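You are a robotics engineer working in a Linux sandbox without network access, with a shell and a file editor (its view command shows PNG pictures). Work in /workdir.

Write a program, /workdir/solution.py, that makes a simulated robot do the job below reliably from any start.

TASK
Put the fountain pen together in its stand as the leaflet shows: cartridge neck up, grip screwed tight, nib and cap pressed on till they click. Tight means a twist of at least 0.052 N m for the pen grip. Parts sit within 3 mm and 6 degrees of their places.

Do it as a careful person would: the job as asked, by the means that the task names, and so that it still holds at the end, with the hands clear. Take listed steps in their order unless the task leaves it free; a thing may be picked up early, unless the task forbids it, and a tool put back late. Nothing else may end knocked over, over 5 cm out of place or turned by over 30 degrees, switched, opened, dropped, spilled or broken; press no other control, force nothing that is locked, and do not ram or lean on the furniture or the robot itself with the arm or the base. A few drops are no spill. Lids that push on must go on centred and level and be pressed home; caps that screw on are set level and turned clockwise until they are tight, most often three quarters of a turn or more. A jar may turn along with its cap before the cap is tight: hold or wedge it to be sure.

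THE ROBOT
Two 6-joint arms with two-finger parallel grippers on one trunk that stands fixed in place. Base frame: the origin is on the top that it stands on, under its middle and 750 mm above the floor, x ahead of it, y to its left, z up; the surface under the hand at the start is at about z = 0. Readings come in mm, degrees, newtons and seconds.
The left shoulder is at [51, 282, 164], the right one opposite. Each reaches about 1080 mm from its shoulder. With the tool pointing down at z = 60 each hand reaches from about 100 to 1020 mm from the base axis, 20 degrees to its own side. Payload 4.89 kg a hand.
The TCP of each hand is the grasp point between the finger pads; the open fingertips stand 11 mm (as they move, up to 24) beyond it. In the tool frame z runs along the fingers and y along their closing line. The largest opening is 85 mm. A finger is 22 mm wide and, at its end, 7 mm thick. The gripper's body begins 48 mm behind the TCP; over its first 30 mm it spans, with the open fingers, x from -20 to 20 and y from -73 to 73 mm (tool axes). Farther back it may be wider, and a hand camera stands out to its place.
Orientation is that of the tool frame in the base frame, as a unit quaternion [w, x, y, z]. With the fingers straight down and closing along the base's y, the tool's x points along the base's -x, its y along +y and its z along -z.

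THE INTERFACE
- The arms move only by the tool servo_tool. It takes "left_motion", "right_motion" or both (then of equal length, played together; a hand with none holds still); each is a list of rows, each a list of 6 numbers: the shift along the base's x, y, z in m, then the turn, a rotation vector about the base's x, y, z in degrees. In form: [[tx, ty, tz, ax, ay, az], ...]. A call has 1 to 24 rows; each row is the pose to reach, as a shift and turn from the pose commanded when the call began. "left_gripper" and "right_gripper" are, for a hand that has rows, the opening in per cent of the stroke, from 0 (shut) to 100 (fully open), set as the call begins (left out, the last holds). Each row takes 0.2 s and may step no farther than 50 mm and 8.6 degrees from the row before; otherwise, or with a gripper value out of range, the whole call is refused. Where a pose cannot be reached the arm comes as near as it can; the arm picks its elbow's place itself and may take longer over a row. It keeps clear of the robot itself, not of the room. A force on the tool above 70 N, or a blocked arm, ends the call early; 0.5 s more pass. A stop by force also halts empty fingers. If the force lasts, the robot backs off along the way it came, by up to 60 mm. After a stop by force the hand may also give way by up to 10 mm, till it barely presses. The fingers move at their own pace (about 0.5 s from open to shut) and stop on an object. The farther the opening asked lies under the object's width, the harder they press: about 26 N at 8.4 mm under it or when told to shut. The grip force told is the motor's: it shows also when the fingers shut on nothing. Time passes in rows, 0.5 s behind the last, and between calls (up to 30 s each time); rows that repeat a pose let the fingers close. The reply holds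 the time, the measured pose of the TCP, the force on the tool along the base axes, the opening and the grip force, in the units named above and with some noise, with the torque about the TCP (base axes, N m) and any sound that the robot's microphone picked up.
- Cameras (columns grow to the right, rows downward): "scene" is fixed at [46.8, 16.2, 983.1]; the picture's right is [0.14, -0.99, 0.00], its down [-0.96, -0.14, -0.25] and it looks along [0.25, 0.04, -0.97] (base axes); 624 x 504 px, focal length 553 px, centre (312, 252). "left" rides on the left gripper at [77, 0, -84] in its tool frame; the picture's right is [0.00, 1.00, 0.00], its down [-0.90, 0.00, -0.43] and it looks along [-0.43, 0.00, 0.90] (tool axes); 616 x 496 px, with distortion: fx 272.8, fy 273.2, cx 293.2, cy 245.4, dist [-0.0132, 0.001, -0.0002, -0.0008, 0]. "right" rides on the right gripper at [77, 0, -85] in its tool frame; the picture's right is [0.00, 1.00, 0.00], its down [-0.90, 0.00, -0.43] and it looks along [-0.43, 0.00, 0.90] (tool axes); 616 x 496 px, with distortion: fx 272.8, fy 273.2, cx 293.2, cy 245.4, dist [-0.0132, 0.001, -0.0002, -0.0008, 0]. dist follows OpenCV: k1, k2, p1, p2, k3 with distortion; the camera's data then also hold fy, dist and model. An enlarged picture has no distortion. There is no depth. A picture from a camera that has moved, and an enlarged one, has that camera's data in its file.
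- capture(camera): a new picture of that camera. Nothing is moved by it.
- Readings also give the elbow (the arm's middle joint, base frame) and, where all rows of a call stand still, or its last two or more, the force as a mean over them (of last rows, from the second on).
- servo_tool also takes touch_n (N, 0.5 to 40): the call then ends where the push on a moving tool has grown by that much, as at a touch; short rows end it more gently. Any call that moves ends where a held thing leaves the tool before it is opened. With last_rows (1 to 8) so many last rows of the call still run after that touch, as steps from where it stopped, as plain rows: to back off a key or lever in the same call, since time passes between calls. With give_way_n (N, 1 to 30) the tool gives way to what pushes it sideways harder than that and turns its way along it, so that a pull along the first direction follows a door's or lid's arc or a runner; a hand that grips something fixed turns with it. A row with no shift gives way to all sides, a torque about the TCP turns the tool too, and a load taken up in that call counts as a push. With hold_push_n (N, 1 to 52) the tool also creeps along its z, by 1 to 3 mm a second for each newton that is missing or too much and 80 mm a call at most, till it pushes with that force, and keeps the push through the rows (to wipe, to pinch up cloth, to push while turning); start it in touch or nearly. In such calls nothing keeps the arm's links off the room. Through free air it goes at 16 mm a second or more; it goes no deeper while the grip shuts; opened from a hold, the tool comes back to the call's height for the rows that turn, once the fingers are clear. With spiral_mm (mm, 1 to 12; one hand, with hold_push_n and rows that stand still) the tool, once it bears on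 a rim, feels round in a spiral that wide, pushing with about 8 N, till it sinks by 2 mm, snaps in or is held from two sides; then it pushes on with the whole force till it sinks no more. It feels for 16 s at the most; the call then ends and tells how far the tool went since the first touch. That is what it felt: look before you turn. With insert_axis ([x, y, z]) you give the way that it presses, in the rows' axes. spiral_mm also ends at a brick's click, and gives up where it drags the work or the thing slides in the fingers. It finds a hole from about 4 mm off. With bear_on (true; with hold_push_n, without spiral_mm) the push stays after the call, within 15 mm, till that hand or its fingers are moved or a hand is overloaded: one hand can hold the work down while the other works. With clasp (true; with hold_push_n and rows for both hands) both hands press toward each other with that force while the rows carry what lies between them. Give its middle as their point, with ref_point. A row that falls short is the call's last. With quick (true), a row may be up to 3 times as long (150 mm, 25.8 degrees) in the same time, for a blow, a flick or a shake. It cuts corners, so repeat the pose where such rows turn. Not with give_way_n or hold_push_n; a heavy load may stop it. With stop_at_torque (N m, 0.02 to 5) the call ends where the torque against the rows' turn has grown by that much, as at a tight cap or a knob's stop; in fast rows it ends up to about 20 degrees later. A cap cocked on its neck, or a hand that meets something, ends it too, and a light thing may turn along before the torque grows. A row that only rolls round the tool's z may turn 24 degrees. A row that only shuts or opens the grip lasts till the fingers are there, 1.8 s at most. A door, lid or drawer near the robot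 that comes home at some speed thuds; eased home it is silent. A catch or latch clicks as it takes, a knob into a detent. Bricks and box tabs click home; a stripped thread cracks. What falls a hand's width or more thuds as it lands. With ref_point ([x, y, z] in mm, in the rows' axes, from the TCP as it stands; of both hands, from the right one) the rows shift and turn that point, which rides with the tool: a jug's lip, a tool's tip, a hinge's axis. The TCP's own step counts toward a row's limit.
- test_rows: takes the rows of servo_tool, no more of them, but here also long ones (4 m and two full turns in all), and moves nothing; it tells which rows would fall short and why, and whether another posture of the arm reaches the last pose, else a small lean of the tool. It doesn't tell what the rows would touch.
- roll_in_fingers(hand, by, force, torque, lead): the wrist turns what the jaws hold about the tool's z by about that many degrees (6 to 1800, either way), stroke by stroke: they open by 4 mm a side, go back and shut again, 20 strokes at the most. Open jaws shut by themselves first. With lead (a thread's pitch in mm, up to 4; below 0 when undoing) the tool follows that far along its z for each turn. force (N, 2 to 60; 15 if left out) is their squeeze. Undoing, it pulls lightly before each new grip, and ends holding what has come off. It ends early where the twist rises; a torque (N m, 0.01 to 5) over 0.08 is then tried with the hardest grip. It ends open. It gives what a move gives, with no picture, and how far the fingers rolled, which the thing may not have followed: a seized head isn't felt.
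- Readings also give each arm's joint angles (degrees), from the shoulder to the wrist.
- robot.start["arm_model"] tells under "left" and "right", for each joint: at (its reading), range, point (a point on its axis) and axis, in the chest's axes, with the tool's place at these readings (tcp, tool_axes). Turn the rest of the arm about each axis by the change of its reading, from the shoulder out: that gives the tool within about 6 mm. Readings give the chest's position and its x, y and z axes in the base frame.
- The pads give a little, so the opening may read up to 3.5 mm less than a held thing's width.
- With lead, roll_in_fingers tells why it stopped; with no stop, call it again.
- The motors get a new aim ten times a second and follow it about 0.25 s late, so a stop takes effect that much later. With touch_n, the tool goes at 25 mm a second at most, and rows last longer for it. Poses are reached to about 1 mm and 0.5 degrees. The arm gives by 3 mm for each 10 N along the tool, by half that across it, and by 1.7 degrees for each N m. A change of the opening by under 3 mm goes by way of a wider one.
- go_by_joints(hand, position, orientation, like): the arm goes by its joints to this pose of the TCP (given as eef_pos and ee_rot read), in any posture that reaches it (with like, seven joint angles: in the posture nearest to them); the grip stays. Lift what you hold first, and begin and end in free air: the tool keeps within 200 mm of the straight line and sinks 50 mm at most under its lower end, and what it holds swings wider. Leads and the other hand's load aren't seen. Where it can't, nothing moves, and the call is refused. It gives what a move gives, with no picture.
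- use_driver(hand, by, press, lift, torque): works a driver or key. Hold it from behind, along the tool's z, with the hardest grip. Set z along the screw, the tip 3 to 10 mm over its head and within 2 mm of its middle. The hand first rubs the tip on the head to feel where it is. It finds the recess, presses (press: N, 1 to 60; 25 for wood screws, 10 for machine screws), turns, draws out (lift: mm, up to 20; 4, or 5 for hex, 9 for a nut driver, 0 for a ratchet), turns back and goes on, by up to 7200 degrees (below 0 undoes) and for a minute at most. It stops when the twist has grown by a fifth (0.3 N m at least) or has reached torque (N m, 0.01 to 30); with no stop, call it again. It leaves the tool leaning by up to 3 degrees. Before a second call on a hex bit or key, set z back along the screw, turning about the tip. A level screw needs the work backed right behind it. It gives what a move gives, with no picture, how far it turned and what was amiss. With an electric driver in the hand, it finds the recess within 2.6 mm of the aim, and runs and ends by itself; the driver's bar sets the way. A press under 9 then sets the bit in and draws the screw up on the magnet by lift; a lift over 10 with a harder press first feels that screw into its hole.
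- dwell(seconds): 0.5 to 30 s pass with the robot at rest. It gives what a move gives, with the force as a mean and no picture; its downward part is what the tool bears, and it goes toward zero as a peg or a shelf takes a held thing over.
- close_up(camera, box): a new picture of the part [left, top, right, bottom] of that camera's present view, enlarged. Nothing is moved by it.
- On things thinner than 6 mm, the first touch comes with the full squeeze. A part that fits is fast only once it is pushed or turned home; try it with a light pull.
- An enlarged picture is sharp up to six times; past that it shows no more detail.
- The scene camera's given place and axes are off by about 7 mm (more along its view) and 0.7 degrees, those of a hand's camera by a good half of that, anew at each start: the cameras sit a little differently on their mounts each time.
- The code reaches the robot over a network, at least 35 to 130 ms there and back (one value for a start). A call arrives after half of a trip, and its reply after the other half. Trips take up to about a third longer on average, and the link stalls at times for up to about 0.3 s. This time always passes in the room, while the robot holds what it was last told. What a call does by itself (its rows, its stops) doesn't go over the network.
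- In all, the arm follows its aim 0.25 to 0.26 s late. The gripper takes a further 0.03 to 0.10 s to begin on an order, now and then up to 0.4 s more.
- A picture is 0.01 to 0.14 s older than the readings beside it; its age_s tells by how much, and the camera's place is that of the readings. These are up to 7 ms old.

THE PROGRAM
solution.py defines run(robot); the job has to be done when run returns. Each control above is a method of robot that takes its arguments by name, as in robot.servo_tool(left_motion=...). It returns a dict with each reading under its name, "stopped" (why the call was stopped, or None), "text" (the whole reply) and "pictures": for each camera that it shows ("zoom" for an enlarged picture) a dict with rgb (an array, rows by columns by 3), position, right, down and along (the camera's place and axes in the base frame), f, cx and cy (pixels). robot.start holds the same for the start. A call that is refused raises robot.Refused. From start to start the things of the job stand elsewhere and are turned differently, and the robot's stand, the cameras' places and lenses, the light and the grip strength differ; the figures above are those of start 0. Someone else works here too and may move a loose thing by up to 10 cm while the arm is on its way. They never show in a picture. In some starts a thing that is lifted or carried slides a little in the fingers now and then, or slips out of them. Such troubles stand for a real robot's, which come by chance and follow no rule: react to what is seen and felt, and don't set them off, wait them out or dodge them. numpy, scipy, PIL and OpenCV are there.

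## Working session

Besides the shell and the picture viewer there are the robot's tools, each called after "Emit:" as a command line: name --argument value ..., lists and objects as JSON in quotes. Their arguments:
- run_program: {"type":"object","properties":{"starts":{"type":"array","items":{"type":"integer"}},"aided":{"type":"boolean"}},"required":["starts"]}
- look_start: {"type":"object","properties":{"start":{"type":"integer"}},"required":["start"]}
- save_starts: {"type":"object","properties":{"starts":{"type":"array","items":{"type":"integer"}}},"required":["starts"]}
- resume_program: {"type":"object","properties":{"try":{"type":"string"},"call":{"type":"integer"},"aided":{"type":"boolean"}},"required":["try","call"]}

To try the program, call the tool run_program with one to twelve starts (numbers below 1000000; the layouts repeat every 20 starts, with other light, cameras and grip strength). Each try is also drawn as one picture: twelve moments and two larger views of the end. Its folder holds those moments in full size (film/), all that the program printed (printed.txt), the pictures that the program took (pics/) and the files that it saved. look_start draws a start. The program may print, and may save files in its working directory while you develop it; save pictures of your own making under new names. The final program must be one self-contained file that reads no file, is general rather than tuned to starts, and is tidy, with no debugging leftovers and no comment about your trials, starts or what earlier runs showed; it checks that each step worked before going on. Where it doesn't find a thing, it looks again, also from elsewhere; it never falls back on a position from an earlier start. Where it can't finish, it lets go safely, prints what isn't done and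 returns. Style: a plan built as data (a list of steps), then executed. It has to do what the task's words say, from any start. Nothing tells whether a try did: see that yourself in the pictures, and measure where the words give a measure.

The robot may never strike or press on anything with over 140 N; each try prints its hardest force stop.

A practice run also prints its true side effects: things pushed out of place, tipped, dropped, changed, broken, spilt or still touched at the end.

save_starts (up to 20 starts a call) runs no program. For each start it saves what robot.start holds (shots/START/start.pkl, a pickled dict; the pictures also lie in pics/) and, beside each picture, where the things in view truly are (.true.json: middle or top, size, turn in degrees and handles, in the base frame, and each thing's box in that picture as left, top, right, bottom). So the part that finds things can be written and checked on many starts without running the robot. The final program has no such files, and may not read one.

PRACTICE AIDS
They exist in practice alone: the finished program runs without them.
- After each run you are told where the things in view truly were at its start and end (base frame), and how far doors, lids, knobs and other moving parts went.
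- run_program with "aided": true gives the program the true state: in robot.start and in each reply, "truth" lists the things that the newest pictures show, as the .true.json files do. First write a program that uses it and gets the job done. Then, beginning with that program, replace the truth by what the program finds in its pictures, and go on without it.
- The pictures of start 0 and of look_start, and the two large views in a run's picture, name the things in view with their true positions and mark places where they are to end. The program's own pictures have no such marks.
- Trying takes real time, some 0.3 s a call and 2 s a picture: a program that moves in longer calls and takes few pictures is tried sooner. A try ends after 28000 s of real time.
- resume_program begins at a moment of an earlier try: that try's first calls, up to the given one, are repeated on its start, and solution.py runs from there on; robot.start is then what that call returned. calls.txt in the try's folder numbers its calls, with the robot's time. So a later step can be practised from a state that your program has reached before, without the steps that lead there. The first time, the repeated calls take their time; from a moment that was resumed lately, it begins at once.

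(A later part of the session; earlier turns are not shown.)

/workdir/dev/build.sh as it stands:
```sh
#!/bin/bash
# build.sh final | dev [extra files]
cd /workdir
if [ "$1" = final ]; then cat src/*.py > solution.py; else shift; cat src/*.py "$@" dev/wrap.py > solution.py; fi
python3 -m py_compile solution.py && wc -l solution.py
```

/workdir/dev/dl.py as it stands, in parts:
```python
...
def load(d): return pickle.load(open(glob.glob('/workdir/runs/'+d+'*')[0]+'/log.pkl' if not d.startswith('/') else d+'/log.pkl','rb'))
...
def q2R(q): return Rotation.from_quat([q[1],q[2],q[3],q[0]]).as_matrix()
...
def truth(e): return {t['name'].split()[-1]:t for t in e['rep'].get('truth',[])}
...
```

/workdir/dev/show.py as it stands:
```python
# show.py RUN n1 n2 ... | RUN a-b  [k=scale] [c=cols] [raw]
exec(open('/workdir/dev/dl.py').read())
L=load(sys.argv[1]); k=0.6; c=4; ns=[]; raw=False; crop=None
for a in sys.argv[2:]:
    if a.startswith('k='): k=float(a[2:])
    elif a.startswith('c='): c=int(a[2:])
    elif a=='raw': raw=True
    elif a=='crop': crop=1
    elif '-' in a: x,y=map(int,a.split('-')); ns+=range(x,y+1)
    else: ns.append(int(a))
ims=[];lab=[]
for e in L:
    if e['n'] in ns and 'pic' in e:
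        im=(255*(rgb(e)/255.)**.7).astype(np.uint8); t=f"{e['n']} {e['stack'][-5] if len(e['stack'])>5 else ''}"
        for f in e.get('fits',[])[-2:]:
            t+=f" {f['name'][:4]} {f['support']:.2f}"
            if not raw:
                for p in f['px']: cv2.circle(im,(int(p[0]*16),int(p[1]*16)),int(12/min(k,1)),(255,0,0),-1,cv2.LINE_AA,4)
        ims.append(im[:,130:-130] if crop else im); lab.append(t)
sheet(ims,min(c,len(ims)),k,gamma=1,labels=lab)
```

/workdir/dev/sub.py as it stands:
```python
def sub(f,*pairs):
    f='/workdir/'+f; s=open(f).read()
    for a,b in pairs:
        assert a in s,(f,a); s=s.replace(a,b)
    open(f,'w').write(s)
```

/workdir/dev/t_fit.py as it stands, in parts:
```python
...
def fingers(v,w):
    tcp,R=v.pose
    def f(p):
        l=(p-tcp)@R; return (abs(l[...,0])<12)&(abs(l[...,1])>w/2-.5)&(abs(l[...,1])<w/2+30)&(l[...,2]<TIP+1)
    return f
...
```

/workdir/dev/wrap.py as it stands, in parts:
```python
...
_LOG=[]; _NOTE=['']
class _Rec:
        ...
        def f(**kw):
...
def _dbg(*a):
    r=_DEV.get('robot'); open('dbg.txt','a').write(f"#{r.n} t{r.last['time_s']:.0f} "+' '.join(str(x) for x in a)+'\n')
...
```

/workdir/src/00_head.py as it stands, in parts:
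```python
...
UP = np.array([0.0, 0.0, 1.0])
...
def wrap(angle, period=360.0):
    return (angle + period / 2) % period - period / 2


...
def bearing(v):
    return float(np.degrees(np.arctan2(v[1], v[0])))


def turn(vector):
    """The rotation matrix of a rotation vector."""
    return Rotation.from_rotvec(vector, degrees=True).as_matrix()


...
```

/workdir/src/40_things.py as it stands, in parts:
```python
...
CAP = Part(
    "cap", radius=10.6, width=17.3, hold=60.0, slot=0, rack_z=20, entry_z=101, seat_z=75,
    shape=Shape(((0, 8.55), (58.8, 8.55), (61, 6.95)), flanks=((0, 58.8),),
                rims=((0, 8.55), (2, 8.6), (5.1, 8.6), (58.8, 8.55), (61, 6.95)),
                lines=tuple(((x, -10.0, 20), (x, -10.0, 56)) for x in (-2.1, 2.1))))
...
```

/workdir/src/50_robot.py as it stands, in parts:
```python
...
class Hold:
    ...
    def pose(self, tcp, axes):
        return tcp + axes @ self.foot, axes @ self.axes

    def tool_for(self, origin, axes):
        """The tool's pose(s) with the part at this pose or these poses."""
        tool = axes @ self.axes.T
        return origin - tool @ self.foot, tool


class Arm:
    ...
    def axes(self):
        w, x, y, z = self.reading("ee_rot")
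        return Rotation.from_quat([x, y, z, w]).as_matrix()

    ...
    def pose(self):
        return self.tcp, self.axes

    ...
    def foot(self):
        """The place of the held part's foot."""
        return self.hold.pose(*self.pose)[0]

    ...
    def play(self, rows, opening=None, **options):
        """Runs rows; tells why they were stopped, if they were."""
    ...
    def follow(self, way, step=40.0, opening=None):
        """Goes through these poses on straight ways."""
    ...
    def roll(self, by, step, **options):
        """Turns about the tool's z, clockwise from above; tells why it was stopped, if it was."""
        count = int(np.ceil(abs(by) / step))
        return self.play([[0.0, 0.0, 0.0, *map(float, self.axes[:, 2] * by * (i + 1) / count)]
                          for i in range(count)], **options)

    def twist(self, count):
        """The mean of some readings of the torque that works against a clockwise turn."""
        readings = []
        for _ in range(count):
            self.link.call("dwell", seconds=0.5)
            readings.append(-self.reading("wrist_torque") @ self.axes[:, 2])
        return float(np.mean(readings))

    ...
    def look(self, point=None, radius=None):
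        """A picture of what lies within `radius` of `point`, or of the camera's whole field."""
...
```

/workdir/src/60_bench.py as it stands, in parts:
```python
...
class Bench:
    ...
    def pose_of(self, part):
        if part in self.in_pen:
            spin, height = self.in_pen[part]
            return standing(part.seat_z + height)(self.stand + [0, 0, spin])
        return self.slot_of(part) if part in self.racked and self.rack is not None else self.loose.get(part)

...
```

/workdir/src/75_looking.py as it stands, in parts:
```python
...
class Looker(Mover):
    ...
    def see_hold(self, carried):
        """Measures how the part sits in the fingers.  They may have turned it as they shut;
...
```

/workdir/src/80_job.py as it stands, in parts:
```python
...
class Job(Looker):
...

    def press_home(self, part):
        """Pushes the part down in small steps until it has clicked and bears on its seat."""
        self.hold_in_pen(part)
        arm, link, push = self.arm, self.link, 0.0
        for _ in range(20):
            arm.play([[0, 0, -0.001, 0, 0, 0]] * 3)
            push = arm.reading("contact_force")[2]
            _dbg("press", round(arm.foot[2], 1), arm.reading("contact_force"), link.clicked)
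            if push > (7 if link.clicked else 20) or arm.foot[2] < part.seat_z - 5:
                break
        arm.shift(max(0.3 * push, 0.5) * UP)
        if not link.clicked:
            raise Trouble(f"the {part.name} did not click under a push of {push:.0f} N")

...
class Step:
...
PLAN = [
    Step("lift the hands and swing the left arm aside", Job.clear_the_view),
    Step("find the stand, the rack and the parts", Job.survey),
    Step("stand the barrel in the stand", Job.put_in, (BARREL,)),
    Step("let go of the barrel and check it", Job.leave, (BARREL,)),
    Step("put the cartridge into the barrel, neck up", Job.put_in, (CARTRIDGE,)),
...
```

View /workdir/pics/a.png

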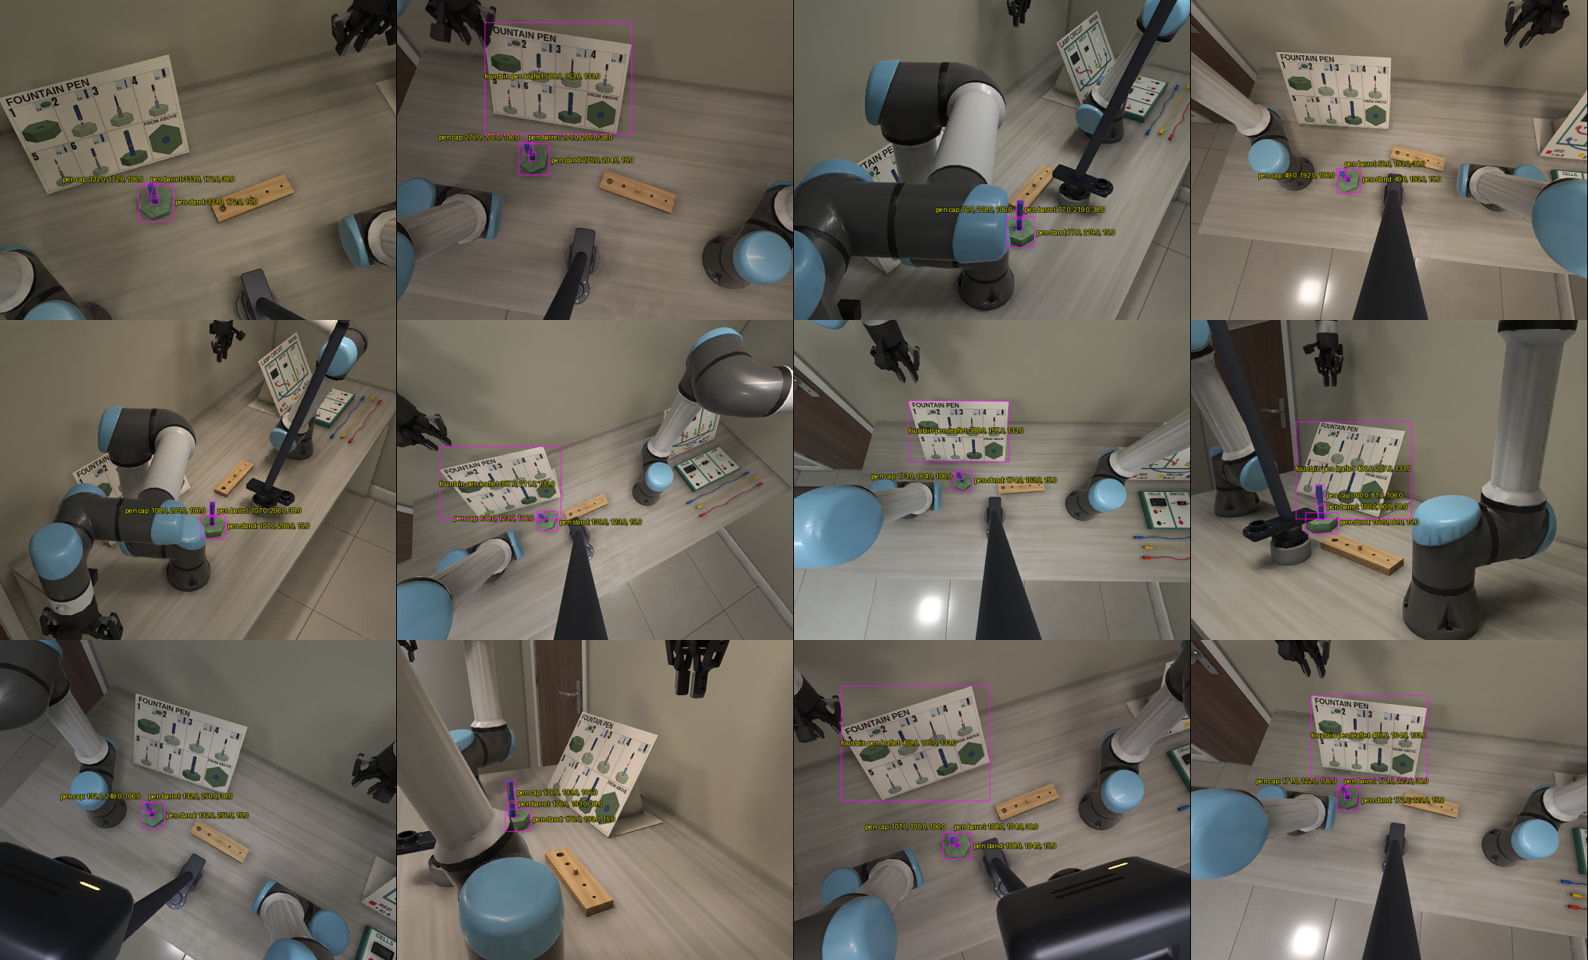

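```bash
cd /workdir && cat > dev/yaw.py <<'E'
exec(open('/workdir/dev/dl.py').read())
name=sys.argv[2]
L=load(sys.argv[1]); 
for e in L:
    if name not in e['note']: continue
    T=truth(e)
    if 'pic' in e and name in T:
        h=e['kw']['camera']; tcp,R=np.array(e['pose'][h][0]),q2R(e['pose'][h][1]); t=T[name]
        print(e['n'],round(e['t']),[s for s in e['stack'] if s not in('run','f','call','picture','look','<module>')][-3:],'yaw',t['yaw'],'tilt',t['tilt'],'rel',round(wrap(t['yaw']-bearing(-R[:,0]))),np.round((np.array(t['centre'])-tcp)@R,1),[(f['name'][:4],round(bearing(f['axes'][:,0])),round(f['support'],2)) for f in e.get('fits',[])])
E
python3 dev/yaw.py 020_start4 cap; python3 dev/yaw.py 020_start15 cap; grep -h "cap" runs/020_start4/dbg.txt runs/020_start15/dbg.txt
```

```text
257 427 ['fetch', 'take', 'see'] yaw -101.0 tilt 0 rel -90 [  1.1   0.8 118.6] [('cap', -101, 0.9)]
261 433 ['fetch', 'take', 'see'] yaw -101.0 tilt 0 rel -90 [ 2.2 -0.6 28.3] [('cap', -101, 0.91)]
266 438 ['put_in', 'fetch', 'see_hold'] yaw -101.0 tilt 0 rel -90 [ 0.7 -0.4 28.3] [('cap', -101, 0.87), ('cap', -101, 0.88)]
270 446 ['put_in', 'see_mouth', 'see_stand'] yaw -89.0 tilt 0 rel -90 [ 0.8 -0.2 29. ] [('stan', -29, 1.0)]
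271 446 ['put_in', 'see_mouth', 'see'] yaw -89.0 tilt 0 rel -90 [ 0.8 -0.2 29. ] [('grip', 1, 0.83)]
272 446 ['put_in', 'see_hold'] yaw -89.0 tilt 0 rel -90 [ 0.8 -0.2 29. ] [('cap', -89, 0.87), ('cap', -89, 0.87)]
281 464 ['put_in', 'see_stand'] yaw -112.0 tilt 0 rel -114 [ 0.7  0.5 28. ] [('stan', -29, 0.98)]
293 479 ['leave', 'height_in_pen', 'see_stand'] yaw -112.0 tilt 0 rel -114 [ 0.5 -1.4 68.9] [('stan', -29, 0.98)]
294 479 ['leave', 'height_in_pen'] yaw -112.0 tilt 0 rel -114 [ 0.5 -1.4 68.9] [('cap', -111, 0.88)]
250 405 ['fetch', 'take', 'see'] yaw -90.0 tilt 0 rel -91 [  0.4  -0.4 116.5] [('cap', -90, 0.87)]
254 411 ['fetch', 'take', 'see'] yaw -90.0 tilt 0 rel -90 [ 0.7  0.6 29.5] [('cap', -90, 0.88)]
264 420 ['put_in', 'fetch', 'see_hold'] yaw -90.0 tilt 0 rel -90 [ 0.9 -0.3 28.7] [('cap', -89, 0.88), ('cap', -89, 0.88)]
268 427 ['put_in', 'see_mouth', 'see_stand'] yaw -129.0 tilt 0 rel -90 [ 1.  -0.2 29.3] [('stan', -9, 1.0)]
269 427 ['put_in', 'see_mouth', 'see'] yaw -129.0 tilt 0 rel -90 [ 0.4 -1.  29.3] [('grip', 6, 0.84)]
270 427 ['put_in', 'see_hold'] yaw -129.0 tilt 0 rel -90 [ 0.4 -1.  29.3] [('cap', -129, 0.88), ('cap', -129, 0.88)]
283 449 ['put_in', 'see_stand'] yaw -129.0 tilt 0 rel -90 [ 1.   0.  28.8] [('stan', -9, 0.87)]
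294 462 ['leave', 'height_in_pen', 'see_stand'] yaw -106.0 tilt 0 rel -67 [-0.5 -0.  68.4] [('stan', -9, 0.95)]
295 462 ['leave', 'height_in_pen'] yaw -106.0 tilt 0 rel -67 [-0.5 -0.  68.4] [('cap', -108, 0.88)]
#257 t427 see cap [-0.4 -0.2  0.  -0.1 -0.2 -0. ] 0.9
#261 t433 see cap [-0.7  0.3 -0.  -0.1 -0.3 -0.3] 0.91
#266 t438 hold cap [-0.1 -0.1 -0.  -0.3 -0.   0. ] 0.87 [-0.1 -0.1 -0.  -0.4 -0.  -0. ] 0.88
#272 t446 hold cap [ 0.1 -0.3 -0.   0.2 -0.1 -0.2] 0.87 [ 0.1 -0.3 -0.   0.2 -0.1 -0.2] 0.87
#277 t457 tap cap 0 99.9 [ 1.01 -0.09]
#280 t464 tap cap 1 78.7 [ 0.19 -0.01]
#294 t479 height cap [  0.    0.3   0.1  -0.1  -0.2 -22.3] 0.88
#250 t405 see cap [-0.1 -0.1  0.   0.1 -0.1 -0. ] 0.87
#254 t411 see cap [ 0.  -0.4 -0.   0.  -0.1 -0. ] 0.88
#264 t420 hold cap [ 0.4 -0.1 -0.  -0.  -0.   0. ] 0.88 [ 0.4 -0.1 -0.  -0.  -0.   0.1] 0.88
#270 t427 hold cap [ 0.7 -0.2 -0.  -0.  -0.  -0.1] 0.88 [ 0.7 -0.2 -0.  -0.  -0.  -0.1] 0.88
#275 t437 tap cap 0 101.0 [ 0.03 -0.08]
#277 t439 tap cap 1 100.5 [-0.04 -0.15]
#279 t442 tap cap 2 101.0 [ 0.17 -0.06]
#282 t449 tap cap 3 78.1 [-0.05 -0.65]
#295 t462 height cap [ 0.  -0.1  0.  -0.   0.  21. ] 0.88
```

```bash
cd /workdir && for d in runs/020_*; do echo $d $(grep -h "height nib" $d/dbg.txt | cut -d' ' -f5- | tr -s ' ') $(grep -h "height cap" $d/dbg.txt | cut -d' ' -f5-| tr -s ' '); done; python3 - <<'E'
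exec(open('/workdir/dev/dl.py').read())
L=load('020_start15')
for e in L[280:296]:
    r=e['rep']; print(e['n'],e['call'],round(e['t'],1),r.get('right_eef_pos'),r.get('right_contact_force'),r.get('right_wrist_torque'),r.get('right_gripper_width'),[l for l in r['text'].splitlines() if l.startswith('heard')])
print(L[285]['rep']['text'])
E
```

```text
runs/020_start13 [-0. 0.1 -0.8 0. 0. 9.1] 0.74 [ 0. -0.2 0.1 0. -0.1 0.3] 0.91
runs/020_start15 [-0. -0. -0. -0. 0. -5.] 0.72 [ 0. -0.1 0. -0. 0. 21. ] 0.88
runs/020_start16 [-0. -0. -0.5 -0.1 0. 2.4] 0.81 [ 0. -0.2 0.4 -0. 0. -0.1] 0.89
runs/020_start17 [-0. 0.1 0.2 0. 0. -0.8] 0.78 [ 0. -0.2 0.2 0. -0.1 0.1] 0.91
runs/020_start18 [-0. 0.1 -0.2 0.1 -0. -3.3] 0.71 [-0. -0.1 0.7 -0. -0.1 0.3] 0.88
runs/020_start3 [-0. -0.1 0.1 -0. 0. 4.3] 0.74 [ 0.1 0.1 1.3 -0.1 -0.1 0.1] 0.84
runs/020_start30 [-0. 0.2 0.3 -0.1 0. 4.3] 0.75 [ 0. -0. 1.1 -0.1 -0.1 -0.1] 0.88
runs/020_start31 [-0. -0.1 -0.2 -0.1 -0. -1.1] 0.63 [-0. -0.1 -0.1 0. -0. 0. ] 0.89
runs/020_start32 [ 0. -0.4 0.7 0. -0. 0.7] 0.83 [ 0. -0. 0.8 0.2 -0.1 -0. ] 0.86
runs/020_start4 [-0. 0.2 -0.6 -0. -0. 3.6] 0.69 [ 0. 0.3 0.1 -0.1 -0.2 -22.3] 0.88
runs/020_start8 [-0. -0.2 -0.5 0. -0. -2.8] 0.61 [-0. -0.2 -0.3 0.1 -0.1 0.5] 0.88
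runs/020_start9 [-0. 0. -0.3 -0.1 0. -2.1] 0.71 [ 0. -0.3 0.6 -0. -0.1 0.1] 0.88
281 servo_tool 448.5 [-73.2, -918.2, 428.4] [0.2, 0.3, -0.6] [-0.02, -0.02, -0.05] 40.4 []
282 servo_tool 449.4 [-73.2, -918.2, 428.4] [0.1, 0.2, -1.0] [-0.02, 0.0, -0.02] 40.4 []
283 close_up 449.4 None None None None []
284 servo_tool 450.9 [-73.2, -918.2, 428.4] [0.8, -0.7, -0.5] [-0.01, 0.03, 0.02] 40.4 []
285 servo_tool 452.1 [-73.2, -918.2, 428.4] [0.1, 0.1, 0.2] [-0.03, -0.04, -0.06] 40.4 []
286 servo_tool 453.3 [-73.2, -918.2, 428.4] [0.0, 0.1, -0.5] [0.06, -0.01, -0.03] 40.4 []
287 servo_tool 454.4 [-73.2, -918.2, 428.4] [-0.6, -0.3, -0.1] [0.02, -0.01, 0.03] 40.4 []
288 servo_tool 455.6 [-73.3, -918.2, 428.4] [-0.3, 0.1, 0.4] [0.03, 0.03, 0.01] 40.4 []
289 servo_tool 456.8 [-73.3, -918.2, 428.4] [0.4, 0.0, -0.1] [-0.03, 0.0, 0.03] 40.4 ['heard: snap']
290 servo_tool 457.7 [-73.2, -918.2, 428.4] [0.5, 0.1, -0.4] [-0.01, -0.01, -0.01] 40.4 []
291 servo_tool 459.0 [-73.2, -918.2, 428.4] [-0.7, -0.8, -0.7] [0.01, 0.01, 0.02] 40.4 []
292 servo_tool 460.6 [-73.2, -918.2, 428.4] [0.1, 0.5, -1.2] [-0.01, 0.02, 0.01] 40.4 []
293 servo_tool 461.6 [-73.3, -918.2, 428.4] [-1.1, 0.3, 0.0] [-0.01, -0.02, 0.04] 40.4 []
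294 close_up 461.6 None None None None []
295 close_up 461.6 None None None None []
296 servo_tool 466.2 [-73.3, -918.2, 428.4] [-0.4, -1.0, 0.4] [0.01, 0.04, -0.01] 40.4 []
time_s: 453.3
left_eef_pos: [137.7, 123.3, 135.4]
left_ee_rot: [0.002, 0.332, 0.943, 0.002]
left_contact_force: [-0.2, 0.6, 2.8]
left_mean force: [0.08, 0.02, 2.85]
left_wrist_torque: [0.03, -0.01, -0.04]
left_gripper_width: 17.2
left_finger_force: 30.5
left_joint angles: [49.7, -24.4, 0.0, 140.7, 116.5, 90.4, 10.9]
left_elbow: [-58.8, 550.0, 550.0]
right_eef_pos: [-73.2, -918.2, 428.4]
right_ee_rot: [0.002, 0.865, 0.502, -0.001]
right_contact_force: [0.0, 0.1, -0.5]
right_mean force: [0.03, -0.1, -0.15]
right_wrist_torque: [0.06, -0.01, -0.03]
right_gripper_width: 40.4
right_finger_force: 0.1
right_joint angles: [-120.1, 1.8, 0.0, 76.2, 78.2, 89.9, -0.3]
right_elbow: [58.9, -433.9, 587.8]
left joints allow a turn about the tool's z of: [180.0, -160.0]
chest position: [-0.1, -0.1, 164.0]
chest axes: [[1.0, 0.0, 0.0], [0.0, 1.0, 0.0], [0.0, 0.0, 1.0]]
head pan, tilt: [-24.2, 65.0]
```

View /workdir/start0/pics/000_scene.png

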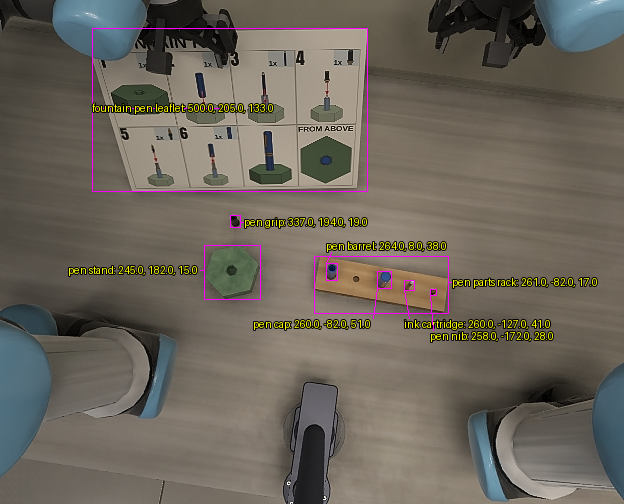

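```bash
cd /workdir && cat > dev/x4.py <<'E'
_ph=Job.press_home
def _press(s,part):
    _ph(s,part); arm=s.arm
    def rec(tag):
        arm.look(np.r_[arm.foot[:2],100],50)
        T={t['name'].split()[-1]:(t['yaw'],t['centre'][2]) for t in _LOG[-1]['rep'].get('truth',[])}
        _dbg('SPIN',part.name,tag,round(bearing(-arm.axes[:,0]),1),round(arm.twist(4),3),{k:v for k,v in T.items() if k in('stand','barrel','grip','nib','cap')})
    rec(0)
    for by in (4,4,4,-4,-4,-4):
        arm.roll(by,1); rec(by)
for _k,_s in enumerate(PLAN):
    if _s.action is _ph: PLAN[_k]=Step(_s.what,_press,_s.parts)
E
dev/build.sh dev dev/x4.py
```

```text
1660 solution.py
```

Emit:
run_program --starts '[33]' --aided true

```text
start 33: the program ran to its end; ended at 502 s after 357 calls; force stops 0; side effects: none; picture: runs/021_start33/film.png
truly, at the start (base frame, mm): pen stand middle [107.0, 207.0, 15.0], turned -163.0 degrees; pen barrel middle [183.0, 7.0, 38.0], turned -89.0 degrees; pen cap middle [184.0, -83.0, 51.0], turned -89.0 degrees; fountain pen leaflet middle [426.0, 265.0, 133.0], turned -97.0 degrees; pen parts rack middle [185.0, -83.0, 17.0], turned -89.0 degrees
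truly, at the end (base frame, mm): pen stand middle [107.0, 208.0, 15.0], turned -164.0 degrees; pen barrel middle [107.0, 208.0, 38.0], turned -99.0 degrees; pen grip middle [107.0, 208.0, 83.0], turned -22.0 degrees; pen cap middle [107.0, 207.0, 106.0], turned -41.0 degrees
The pen is put together.
```

```bash
cd /workdir && grep -h "SPIN\|press" runs/021_start33/dbg.txt
```

```text
#218 t347 press 91.3 [ 0.5 -0.1 -0.3] False
#219 t348 press 91.3 [ 0.6 -1.   0.4] False
#220 t349 press 90.5 [ 0.1 -0.2  0. ] False
#221 t350 press 89.2 [-0.1  0.8  1.4] True
#222 t352 press 89.1 [0.  0.3 2.7] True
#223 t353 press 89.0 [ 0.  -0.8  4.7] True
#224 t354 press 88.7 [-0.4  0.1  6. ] True
#225 t355 press 88.5 [-0.1  0.2  8. ] True
#231 t360 SPIN nib 0 50.1 0.012 {'stand': (-163.0, 15.0), 'barrel': (-103.0, 38.0), 'grip': (-25.0, 83.0), 'nib': (-39.0, 109.0), 'cap': (-89.0, 51.0)}
#237 t366 SPIN nib 4 46.3 0.003 {'stand': (-163.0, 15.0), 'barrel': (-106.0, 38.0), 'grip': (-29.0, 83.0), 'nib': (-43.0, 109.0), 'cap': (-89.0, 51.0)}
#243 t372 SPIN nib 4 42.1 0.038 {'stand': (-163.0, 15.0), 'barrel': (-108.0, 38.0), 'grip': (-31.0, 83.0), 'nib': (-45.0, 109.0), 'cap': (-89.0, 51.0)}
#249 t377 SPIN nib 4 38.2 0.037 {'stand': (-164.0, 15.0), 'barrel': (-108.0, 38.0), 'grip': (-31.0, 83.0), 'nib': (-45.0, 109.0), 'cap': (-89.0, 51.0)}
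#255 t383 SPIN nib -4 42.1 -0.005 {'stand': (-164.0, 15.0), 'barrel': (-105.0, 38.0), 'grip': (-28.0, 83.0), 'nib': (-41.0, 109.0), 'cap': (-89.0, 51.0)}
#261 t389 SPIN nib -4 46.1 -0.003 {'stand': (-164.0, 15.0), 'barrel': (-101.0, 38.0), 'grip': (-24.0, 83.0), 'nib': (-37.0, 109.0), 'cap': (-89.0, 51.0)}
#267 t395 SPIN nib -4 49.8 -0.048 {'stand': (-164.0, 15.0), 'barrel': (-99.0, 38.0), 'grip': (-22.0, 83.0), 'nib': (-34.0, 109.0), 'cap': (-89.0, 51.0)}
#301 t443 press 77.9 [ 1.1 -0.5  0. ] False
#302 t444 press 77.0 [0.3 0.1 0.3] False
#303 t445 press 76.6 [ 0.3 -1.   0.6] False
#304 t446 press 76.2 [-0.4  0.2  2.8] False
#305 t447 press 76.0 [-0.2 -0.9  4.7] False
#306 t448 press 75.9 [0.2 0.2 7.1] False
#307 t450 press 76.1 [ 0.  -1.6  7.7] False
#308 t451 press 76.0 [-1.6  0.4  8.6] False
#309 t452 press 75.0 [-0.4 -1.3 10.5] True
#315 t457 SPIN cap 0 47.2 0.025 {'stand': (-163.0, 15.0), 'barrel': (-101.0, 38.0), 'grip': (-24.0, 83.0), 'cap': (-43.0, 106.0)}
#321 t463 SPIN cap 4 43.1 -0.005 {'stand': (-163.0, 15.0), 'barrel': (-105.0, 38.0), 'grip': (-28.0, 82.0), 'cap': (-47.0, 106.0)}
#327 t469 SPIN cap 4 39.3 0.07 {'stand': (-164.0, 15.0), 'barrel': (-109.0, 38.0), 'grip': (-32.0, 83.0), 'cap': (-51.0, 106.0)}
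#333 t474 SPIN cap 4 35.4 0.103 {'stand': (-164.0, 15.0), 'barrel': (-110.0, 38.0), 'grip': (-33.0, 83.0), 'cap': (-52.0, 106.0)}
#339 t480 SPIN cap -4 38.8 0.02 {'stand': (-164.0, 15.0), 'barrel': (-106.0, 38.0), 'grip': (-29.0, 83.0), 'cap': (-49.0, 106.0)}
#345 t486 SPIN cap -4 43.1 -0.0 {'stand': (-164.0, 15.0), 'barrel': (-102.0, 38.0), 'grip': (-25.0, 82.0), 'cap': (-44.0, 106.0)}
#351 t492 SPIN cap -4 46.8 -0.047 {'stand': (-164.0, 15.0), 'barrel': (-99.0, 38.0), 'grip': (-21.0, 82.0), 'cap': (-41.0, 106.0)}
```

```bash
cd /workdir && python3 - <<'E'
exec(open('dev/sub.py').read())
sub('src/80_job.py',('''        arm, link, push = self.arm, self.link, 0.0
        for _ in range(20):
            arm.play([[0, 0, -0.001, 0, 0, 0]] * 3)
''','''        arm, link, push = self.arm, self.link, 0.0
        for _ in range(16):
            if not link.clicked:
                self.face_front(part)
            arm.play([[0, 0, -0.0015, 0, 0, 0]] * 3)
'''),('''    def press_home(self, part):''','''    def face_front(self, part):
        """Turns a part on the pen back to face its corner of the stand, if it has twisted in the fingers."""
        arm = self.arm
        self.see_hold(carried=False)
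        origin, axes = arm.hold.pose(*arm.pose)
        error = wrap(bearing(self.bench.pose_of(part)[1][:, 0]) - bearing(axes[:, 0]))
        _dbg("face", part.name, round(error, 1))
        if abs(error) > (3 if part is CAP else 8):
            arm.follow([arm.hold.tool_for(origin + UP, turn(error * UP) @ axes)])

    def press_home(self, part):'''))
E
dev/build.sh dev
```

```text
1660 solution.py
```

Emit:
run_program --starts '[4,15,34,35,36,37,38,39,40,41,42,43]' --aided true

```text
start 4: the program ran to its end; ended at 521 s after 327 calls; force stops 0; side effects: none; picture: runs/022_start4/film.png
truly, at the start (base frame, mm): pen stand middle [275.0, 204.0, 15.0], turned -28.0 degrees; pen barrel middle [240.0, -45.0, 38.0], turned -101.0 degrees; ink cartridge middle [214.0, -178.0, 41.0], turned -101.0 degrees; pen grip middle [167.0, 135.0, 19.0], turned 16.0 degrees; pen cap middle [221.0, -134.0, 51.0], turned -101.0 degrees; fountain pen leaflet middle [509.0, 163.0, 133.0], turned -91.0 degrees
truly, at the end (base frame, mm): pen stand middle [275.0, 203.0, 15.0], turned -29.0 degrees; pen barrel middle [275.0, 203.0, 38.0], turned -89.0 degrees; pen grip middle [275.0, 203.0, 83.0], turned 5.0 degrees; pen cap middle [274.0, 203.0, 106.0], turned -89.0 degrees; fountain pen leaflet middle [509.0, 163.0, 133.0], turned -91.0 degrees
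The pen is put together.

start 15: the program ran to its end; ended at 445 s after 283 calls; force stops 0; side effects: none; picture: runs/022_start15/film.png
truly, at the start (base frame, mm): pen stand middle [138.0, 122.0, 15.0], turned -68.0 degrees; pen barrel middle [118.0, 2.0, 38.0], turned -90.0 degrees; pen cap middle [118.0, -88.0, 51.0], turned -90.0 degrees; fountain pen leaflet middle [357.0, 211.0, 133.0], turned -98.0 degrees; pen parts rack middle [119.0, -88.0, 17.0], turned -90.0 degrees
truly, at the end (base frame, mm): pen stand middle [139.0, 123.0, 15.0], turned -69.0 degrees; pen barrel middle [139.0, 123.0, 38.0], turned 171.0 degrees; pen grip middle [139.0, 123.0, 83.0], turned 34.0 degrees; pen cap middle [138.0, 124.0, 106.0], turned -129.0 degrees; fountain pen leaflet middle [357.0, 211.0, 133.0], turned -98.0 degrees
The pen is put together.

start 34: the program ran to its end; ended at 548 s after 378 calls; force stops 0; side effects: none; picture: runs/022_start34/film.png
truly, at the start (base frame, mm): pen stand middle [147.0, 272.0, 15.0], turned 170.0 degrees; pen barrel middle [171.0, 53.0, 38.0], turned -86.0 degrees; ink cartridge middle [181.0, -82.0, 41.0], turned -86.0 degrees; pen grip middle [171.0, 131.0, 19.0], turned 17.0 degrees; pen nib middle [185.0, -127.0, 28.0], turned -86.0 degrees; pen cap middle [177.0, -37.0, 51.0], turned -86.0 degrees; fountain pen leaflet middle [416.0, 280.0, 133.0], turned -90.0 degrees; pen parts rack middle [178.0, -37.0, 17.0], turned -86.0 degrees
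truly, at the end (base frame, mm): pen stand middle [147.0, 272.0, 15.0], turned 170.0 degrees; pen barrel middle [146.0, 272.0, 38.0], turned -70.0 degrees; pen grip middle [153.0, 244.0, 49.0], turned 30.0 degrees; pen nib middle [186.0, -127.0, 28.0], turned -85.0 degrees; pen cap middle [178.0, -37.0, 51.0], turned -85.0 degrees
Trying to set the grip on the barrel: the grip has slipped out of the fingers.
Trying to set the grip on the barrel: the grip is not to be seen.
Trying to set the grip on the barrel: the grip is not to be seen.
Trying to set the grip on the barrel: the grip is not to be seen.
Trying to set the grip on the barrel: the grip is not to be seen.
Trying to set the grip on the barrel: the grip is not to be seen.
Trying to set the grip on the barrel: the grip is not to be seen.
Not done: set the grip on the barrel; screw the grip tight; let go of the grip and check it; set the nib into the grip; press the nib on till it clicks; let go of the nib and check it; set the cap over the nib; press the cap on till it clicks; let go of the cap and check it.

start 35: the program ran to its end; ended at 475 s after 296 calls; force stops 0; side effects: none; picture: runs/022_start35/film.png
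truly, at the start (base frame, mm): pen stand middle [138.0, 122.0, 15.0], turned -68.0 degrees; pen barrel middle [118.0, 2.0, 38.0], turned -90.0 degrees; ink cartridge middle [119.0, -133.0, 41.0], turned -90.0 degrees; pen nib middle [119.0, -178.0, 28.0], turned -90.0 degrees; pen cap middle [118.0, -88.0, 51.0], turned -90.0 degrees; fountain pen leaflet middle [357.0, 211.0, 133.0], turned -98.0 degrees; pen parts rack middle [119.0, -88.0, 17.0], turned -90.0 degrees
truly, at the end (base frame, mm): pen stand middle [139.0, 123.0, 15.0], turned -69.0 degrees; pen barrel middle [138.0, 123.0, 38.0], turned 171.0 degrees; pen grip middle [138.0, 123.0, 83.0], turned 34.0 degrees; pen cap middle [138.0, 123.0, 106.0], turned -128.0 degrees; fountain pen leaflet middle [357.0, 211.0, 133.0], turned -98.0 degrees
The pen is put together.

start 36: the program ran to its end; ended at 461 s after 281 calls; force stops 0; side effects: none; picture: runs/022_start36/film.png
truly, at the start (base frame, mm): pen stand middle [174.0, 163.0, 15.0], turned -21.0 degrees; pen barrel middle [141.0, -40.0, 38.0], turned -85.0 degrees; pen grip middle [216.0, -163.0, 19.0], turned -170.0 degrees; pen cap middle [148.0, -130.0, 51.0], turned -85.0 degrees; fountain pen leaflet middle [388.0, 157.0, 133.0], turned -90.0 degrees; pen parts rack middle [149.0, -130.0, 17.0], turned -85.0 degrees
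truly, at the end (base frame, mm): pen stand middle [174.0, 163.0, 15.0], turned -21.0 degrees; pen barrel middle [174.0, 163.0, 38.0], turned -81.0 degrees; pen grip middle [174.0, 163.0, 83.0], turned -131.0 degrees; pen cap middle [173.0, 164.0, 106.0], turned -142.0 degrees; fountain pen leaflet middle [388.0, 157.0, 133.0], turned -90.0 degrees
The pen is put together.

start 37: the program ran to its end; ended at 449 s after 274 calls; force stops 0; side effects: none; picture: runs/022_start37/film.png
truly, at the start (base frame, mm): pen stand middle [160.0, 80.0, 15.0], turned 113.0 degrees; pen barrel middle [106.0, -48.0, 38.0], turned -85.0 degrees; ink cartridge middle [119.0, -182.0, 41.0], turned -85.0 degrees; pen grip middle [112.0, 170.0, 19.0], turned -60.0 degrees; pen cap middle [113.0, -137.0, 51.0], turned -85.0 degrees; fountain pen leaflet middle [400.0, 207.0, 133.0], turned -86.0 degrees
truly, at the end (base frame, mm): pen stand middle [160.0, 80.0, 15.0], turned 112.0 degrees; pen barrel middle [161.0, 80.0, 38.0], turned -128.0 degrees; pen grip middle [161.0, 80.0, 83.0], turned -69.0 degrees; pen cap middle [160.0, 81.0, 106.0], turned -128.0 degrees; fountain pen leaflet middle [400.0, 207.0, 133.0], turned -86.0 degrees
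The pen is put together.

start 38: the program ran to its end; ended at 456 s after 302 calls; force stops 0; side effects: none; picture: runs/022_start38/film.png
truly, at the start (base frame, mm): pen stand middle [131.0, 249.0, 15.0], turned 10.0 degrees; pen barrel middle [176.0, 63.0, 38.0], turned -90.0 degrees; pen cap middle [175.0, -27.0, 51.0], turned -90.0 degrees; fountain pen leaflet middle [421.0, 267.0, 133.0], turned -79.0 degrees; pen parts rack middle [176.0, -27.0, 17.0], turned -90.0 degrees
truly, at the end (base frame, mm): pen stand middle [131.0, 250.0, 15.0], turned 9.0 degrees; pen barrel middle [131.0, 250.0, 38.0], turned -51.0 degrees; pen grip middle [131.0, 250.0, 83.0], turned 41.0 degrees; pen cap middle [130.0, 249.0, 106.0], turned -51.0 degrees
The pen is put together.

start 39: the program ran to its end; ended at 510 s after 319 calls; force stops 0; side effects: none; picture: runs/022_start39/film.png
truly, at the start (base frame, mm): pen stand middle [143.0, 46.0, 15.0], turned 13.0 degrees; pen barrel middle [137.0, -98.0, 38.0], turned -87.0 degrees; ink cartridge middle [144.0, -232.0, 41.0], turned -87.0 degrees; pen grip middle [135.0, -42.0, 19.0], turned -76.0 degrees; pen nib middle [146.0, -277.0, 28.0], turned -87.0 degrees; pen cap middle [141.0, -188.0, 51.0], turned -87.0 degrees; fountain pen leaflet middle [376.0, 149.0, 133.0], turned -100.0 degrees
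truly, at the end (base frame, mm): pen stand middle [143.0, 46.0, 15.0], turned 12.0 degrees; pen barrel middle [143.0, 46.0, 38.0], turned -108.0 degrees; pen grip middle [143.0, 46.0, 83.0], turned -124.0 degrees; pen cap middle [143.0, 47.0, 106.0], turned -168.0 degrees; fountain pen leaflet middle [376.0, 149.0, 133.0], turned -100.0 degrees
The pen is put together.

start 40: the program ran to its end; ended at 414 s after 276 calls; force stops 0; side effects: none; picture: runs/022_start40/film.png
truly, at the start (base frame, mm): pen stand middle [245.0, 182.0, 15.0], turned -38.0 degrees; pen barrel middle [264.0, 8.0, 38.0], turned -92.0 degrees; ink cartridge middle [260.0, -127.0, 41.0], turned -92.0 degrees; pen grip middle [337.0, 194.0, 19.0], turned -5.0 degrees; pen nib middle [258.0, -172.0, 28.0], turned -92.0 degrees; pen cap middle [260.0, -82.0, 51.0], turned -92.0 degrees; fountain pen leaflet middle [500.0, 205.0, 133.0], turned -81.0 degrees
truly, at the end (base frame, mm): pen stand middle [245.0, 183.0, 15.0], turned -39.0 degrees; pen barrel middle [245.0, 183.0, 38.0], turned -99.0 degrees; pen grip middle [245.0, 183.0, 83.0], turned 7.0 degrees; pen cap middle [244.0, 182.0, 106.0], turned -39.0 degrees
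The pen is put together.

start 41: the program ran to its end; ended at 402 s after 259 calls; force stops 0; side effects: none; picture: runs/022_start41/film.png
truly, at the start (base frame, mm): pen stand middle [126.0, 138.0, 15.0], turned 87.0 degrees; pen barrel middle [123.0, 8.0, 38.0], turned -88.0 degrees; ink cartridge middle [128.0, -127.0, 41.0], turned -88.0 degrees; pen grip middle [223.0, 24.0, 19.0], turned -51.0 degrees; pen cap middle [126.0, -82.0, 51.0], turned -88.0 degrees; fountain pen leaflet middle [387.0, 226.0, 133.0], turned -99.0 degrees; pen parts rack middle [126.0, -82.0, 17.0], turned -88.0 degrees
truly, at the end (base frame, mm): pen stand middle [126.0, 137.0, 15.0], turned 86.0 degrees; pen barrel middle [126.0, 137.0, 38.0], turned 146.0 degrees; pen grip middle [126.0, 137.0, 83.0], turned -11.0 degrees; pen cap middle [125.0, 136.0, 106.0], turned -34.0 degrees
The pen is put together.

start 42: the program ran to its end; ended at 411 s after 273 calls; force stops 0; side effects: none; picture: runs/022_start42/film.png
truly, at the start (base frame, mm): pen stand middle [125.0, 234.0, 15.0], turned 98.0 degrees; pen barrel middle [125.0, 110.0, 38.0], turned -90.0 degrees; ink cartridge middle [125.0, -25.0, 41.0], turned -90.0 degrees; pen grip middle [176.0, 86.0, 19.0], turned 36.0 degrees; pen nib middle [125.0, -70.0, 28.0], turned -90.0 degrees; pen cap middle [124.0, 20.0, 51.0], turned -90.0 degrees; fountain pen leaflet middle [382.0, 314.0, 133.0], turned -82.0 degrees; pen parts rack middle [125.0, 20.0, 17.0], turned -90.0 degrees
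truly, at the end (base frame, mm): pen stand middle [126.0, 235.0, 15.0], turned 97.0 degrees; pen barrel middle [126.0, 235.0, 38.0], turned -83.0 degrees; pen grip middle [126.0, 235.0, 83.0], turned 105.0 degrees; pen cap middle [126.0, 234.0, 106.0], turned -22.0 degrees
The pen is put together.

start 43: the program ran to its end; ended at 407 s after 259 calls; force stops 0; side effects: none; picture: runs/022_start43/film.png
truly, at the start (base frame, mm): pen stand middle [333.0, 172.0, 15.0], turned 126.0 degrees; pen barrel middle [262.0, 1.0, 38.0], turned -85.0 degrees; ink cartridge middle [274.0, -133.0, 41.0], turned -85.0 degrees; pen grip middle [226.0, -85.0, 19.0], turned 126.0 degrees; pen nib middle [278.0, -178.0, 28.0], turned -85.0 degrees; pen cap middle [269.0, -89.0, 51.0], turned -85.0 degrees; fountain pen leaflet middle [550.0, 252.0, 133.0], turned -88.0 degrees; pen parts rack middle [270.0, -88.0, 17.0], turned -85.0 degrees
truly, at the end (base frame, mm): pen stand middle [333.0, 172.0, 15.0], turned 125.0 degrees; pen barrel middle [333.0, 172.0, 38.0], turned -114.0 degrees; pen grip middle [333.0, 172.0, 83.0], turned 140.0 degrees; pen cap middle [332.0, 171.0, 106.0], turned -55.0 degrees
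The pen is put together.
```

```bash
cd /workdir; python3 dev/rep.py 022; for d in runs/022_*; do echo $d $(grep -h " face " $d/dbg.txt | cut -d' ' -f4- | tr '\n' ' ' | sed 's/nib //g; s/cap /c/g'); done
```

```text
4 {'right', 'left'} taps {'cap': 3} weak {'nibH': 0.51} #39 barrel slid [-0.4 -0.2 -2.1  0.   1.1] #267 nib slid [ 0.2 -0.4 -0.2 -2.  -0.2] #269 nib slid [ 0.5 -0.6 -0.9 -2.  -0.2] #293 cap slid [  0.1   0.3   0.    0.  -26.2] #307 cap slid [  0.2   0.4   0.3   0.  -25.6] #310 cap slid [ -0.2   0.7  -0.4   0.  -18.6] #313 cap slid [ -0.1   0.6  -0.2   0.  -18.4] #315 cap slid [  0.2   1.   -0.5   0.  -18.4] #317 cap slid [  0.4   0.9  -0.5   0.  -18.4] #319 cap slid [  0.    0.2   0.3   0.  -18.4]
15 {'right', 'left'} taps {'cap': 1} weak {'barrH': 0.37, 'nibH': 0.55} #40 barrel slid [-0.7 -0.4  9.2  1.   2.9]
34 {'right'} taps {} weak {'grip': 0.0} #88 stopped in row 7 (right hand): the held thing left the tool; the commanded pose is now the measured one
35 {'right', 'left'} taps {'grip': 1, 'cap': 1} weak {'nibH': 0.56} #277 cap slid [-0.2 -0.9 -0.1  0.  19.5] #280 cap slid [ 0.3 -0.8 -0.6  0.  19. ] #282 cap slid [ 0.1 -0.4 -0.6  0.  19. ] #284 cap slid [ 0.2 -0.3 -0.1  0.  19. ] #286 cap slid [-0.5 -0.4 -0.3  0.  19. ] #288 cap slid [-0.4 -0.2 -0.5  0.  19. ]
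36 {'right', 'left'} taps {} weak {} #263 cap slid [  0.4  -0.4  -0.1   0.  -12.2] #266 cap slid [  0.4  -0.1  -0.6   0.  -12. ] #268 cap slid [ -0.   -0.   -0.3   0.  -12. ] #270 cap slid [  0.1   0.2  -0.7   0.  -12. ] #272 cap slid [  0.7   0.1  -0.6   1.  -11.9]
37 {'right', 'left'} taps {} weak {'nibH': 0.57}
38 {'right'} taps {} weak {'nibH': 0.6}
39 {'right', 'left'} taps {'cap': 3} weak {'cart': 0.61, 'cartH': 0.59, 'nibH': 0.52}
40 {'right'} taps {} weak {'nibH': 0.59}
41 {'right'} taps {'barr': 2} weak {'barrH': 0.56, 'nibH': 0.64, 'capH': 0.54} #37 barrel slid [-0.3 -0.1 -4.4  0.   0. ] #195 nib slid [ 0.3  0.1  0.1  2.  11.9] #202 nib slid [ 1.2  0.3 -0.3  1.  11.6] #204 nib slid [ 1.2  0.5  0.5  1.  11.6] #230 cap slid [  0.1  -0.   -0.1  -1.  -18.5] #238 cap slid [ -0.1  -0.1  -1.8  -1.  -16.3] #241 cap slid [  0.8  -0.4  -1.1  -1.  -16. ] #243 cap slid [  0.9  -0.4  -0.9  -1.  -16. ] #245 cap slid [  0.8  -0.5  -1.1  -1.  -16. ] #247 cap slid [  0.4  -0.1  -1.5  -1.  -16. ] #249 cap slid [  1.   -0.1  -1.8  -1.  -16. ]
42 {'right'} taps {'cap': 2} weak {'stan': 0.61, 'barrH': 0.54, 'nibH': 0.49} #40 barrel slid [-1.   0.2  3.3  1.   2. ] #67 cartridge slid [ 0.1  0.2  0.   0.  -5. ] #211 nib slid [ -0.1  -0.4   0.6   1.  -38.2] #218 nib slid [ -0.4   0.5   0.8   0.  -37.7] #220 nib slid [ -0.8  -0.    1.    0.  -37.7]
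43 {'right'} taps {} weak {'nibH': 0.51}
runs/022_start15 3.1 4.1 3.9 c0.1 c-0.1 c0.0 c0.0
runs/022_start34
runs/022_start35 -0.7 -0.6 c-18.5 c0.2 c0.2 c0.2 c0.2 c0.3
runs/022_start36 -0.7 -0.7 c12.1 c0.5 c0.4 c0.5 c0.4
runs/022_start37 0.2 -0.4 c0.4 c0.4 c0.4 c0.4
runs/022_start38 0.3 0.4 c-0.3 c-0.2 c-0.2 c-0.1 c-0.2 c-0.2
runs/022_start39 -6.9 -5.8 c0.3 c0.4 c0.4 c0.4
runs/022_start4 2.6 3.0 c23.9 c-6.7 c-0.7 c-0.7 c-0.8 c-0.7
runs/022_start40 0.8 -0.7 -1.5 c0.4 c0.4 c0.4 c0.6 c0.4
runs/022_start41 -3.1 -3.0 c21.9 c-0.1 c0.0 c-0.1 c-0.0 c-0.1
runs/022_start42 1.9 2.5 c0.1 c0.1 c0.0 c0.1
runs/022_start43 0.4 -8.3 -0.7 c-0.0 c-0.0 c-0.1 c-0.1 c-0.1
```

```bash
cd /workdir && python3 - <<'E'
exec(open('/workdir/dev/dl.py').read())
L=load('022_start34')
for e in L[72:100]:
    r=e['rep']; T=truth(e).get('grip')
    print(e['n'],e['call'],e['stack'][3:-3][-3:],round(e['t'],1),e['pose']['right'][0],e['pose']['right'][2],len(e['kw'].get('right_motion',[])),r.get('stopped'),[l for l in r['text'].splitlines() if l.startswith('heard')],T and 'pic' in e and (T['centre'],T['tilt']))
print(L[87]['kw'])
E
python3 dev/show.py 022_start34 88-110 k=0.5 c=4 raw
```

```text
73 servo_tool ['let_go'] 124.3 [145.4, 272.3, 97.2] 23.4 3 None [] False
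74 servo_tool ['let_go', 'rise'] 125.7 [146.4, 273.0, 119.8] 23.4 4 None [] False
75 close_up ['height_in_pen', 'see_stand'] 125.7 [146.4, 273.0, 119.8] 23.4 0 None [] ([171.0, 131.0, 19.0], 0)
76 close_up ['height_in_pen'] 125.7 [146.4, 273.0, 119.8] 23.4 0 None [] ([171.0, 131.0, 19.0], 0)
77 servo_tool ['fetch', 'take', 'travel'] 128.7 [169.9, 127.8, 119.6] 28.4 5 None [] False
78 close_up ['fetch', 'take', 'see'] 128.7 [169.9, 127.8, 119.6] 28.4 0 None [] ([171.0, 131.0, 19.0], 0)
79 servo_tool ['fetch', 'take', 'travel'] 130.6 [172.1, 132.0, 118.8] 28.4 2 None [] False
80 servo_tool ['fetch', 'take'] 132.0 [171.3, 131.4, 66.5] 28.4 4 None [] False
81 servo_tool ['fetch', 'take'] 133.6 [172.1, 131.3, 42.0] 28.4 5 None [] False
82 close_up ['fetch', 'take', 'see'] 133.6 [172.1, 131.3, 42.0] 28.4 0 None [] ([171.0, 131.0, 19.0], 0)
83 servo_tool ['fetch', 'take', 'settle'] 135.1 [171.1, 131.2, 42.3] 28.4 1 None [] False
84 servo_tool ['fetch', 'take'] 136.8 [171.2, 131.2, 42.3] 11.8 5 None [] False
85 close_up ['fetch', 'see_hold'] 136.8 [171.2, 131.2, 42.3] 11.8 0 None [] ([171.0, 131.0, 19.0], 0)
86 servo_tool ['fetch', 'rise'] 139.4 [171.0, 131.0, 71.6] 11.8 5 None [] False
87 servo_tool ['fetch', 'rise'] 140.8 [173.1, 130.4, 139.4] 11.8 4 None [] False
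88 servo_tool ['travel'] 143.2 [144.4, 274.1, 156.8] 0.0 7 stopped in row 7 (right hand): the held thing left the tool; the commanded pose is now the measured one [] False
89 servo_tool ['let_go'] 144.6 [144.4, 274.0, 156.8] 16.1 3 None [] False
90 dwell [] 147.2 [144.4, 274.0, 156.8] 16.1 0 None [] False
91 servo_tool ['survey', 'overview', 'travel'] 150.3 [299.8, 169.9, 380.8] 16.1 12 None [] False
92 close_up ['survey', 'overview'] 150.3 [299.8, 169.9, 380.8] 16.1 0 None [] ([153.0, 244.0, 49.0], 0)
93 servo_tool ['survey', 'overview', 'travel'] 152.9 [300.2, 140.5, 330.5] 16.1 8 None [] False
94 close_up ['survey', 'overview'] 152.9 [300.2, 140.5, 330.5] 16.1 0 None [] ([153.0, 244.0, 49.0], 0)
95 servo_tool ['survey', 'overview', 'travel'] 155.7 [300.1, -140.0, 328.9] 16.1 9 None [] False
96 close_up ['survey', 'overview'] 155.7 [300.1, -140.0, 328.9] 16.1 0 None [] ([153.0, 244.0, 49.0], 0)
97 servo_tool ['find_parts', 'hover_near', 'travel'] 160.8 [240.8, -119.2, 123.9] 30.0 7 None [] False
98 close_up ['survey', 'find_parts'] 160.8 [240.8, -119.2, 123.9] 30.0 0 None [] ([153.0, 244.0, 49.0], 0)
99 servo_tool ['find_parts', 'hover_near', 'travel'] 162.7 [237.7, -42.2, 125.3] 30.0 3 None [] False
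100 close_up ['survey', 'find_parts'] 162.7 [237.7, -42.2, 125.3] 30.0 0 None [] ([153.0, 244.0, 49.0], 0)
{'right_motion': [[-0.004303832912556288, 0.023760322954630483, 0.0029833753300112847, -0.013345326697114489, 0.023931219437873054, 3.3398876685245336], [-0.008607665825112576, 0.04752064590926094, 0.005966750660022569, -0.025484448042348184, 0.049208894815313674, 6.575598946134531], [-0.012911498737668864, 0.07128096886389144, 0.008950125990033853, -0.03641785802471493, 0.07573081201279946, 9.717652152198637], [-0.017215331650225152, 0.0950412918185219, 0.01193350132004511, -0.04614484842955837, 0.10340711336705463, 12.775270747963685], [-0.02151916456278144, 0.11880161477315238, 0.014916876650056395, -0.05466355163680235, 0.1321582420488518, 15.756563592173883], [-0.025822997475337728, 0.14256193772778286, 0.01790025198006768, -0.0619710010037051, 0.16191326131216768, 18.66867862247309], [-0.025822997475337728, 0.14256193772778286, 0.01790025198006768, -0.0619710010037051, 0.16191326131216768, 18.66867862247309]]}
```

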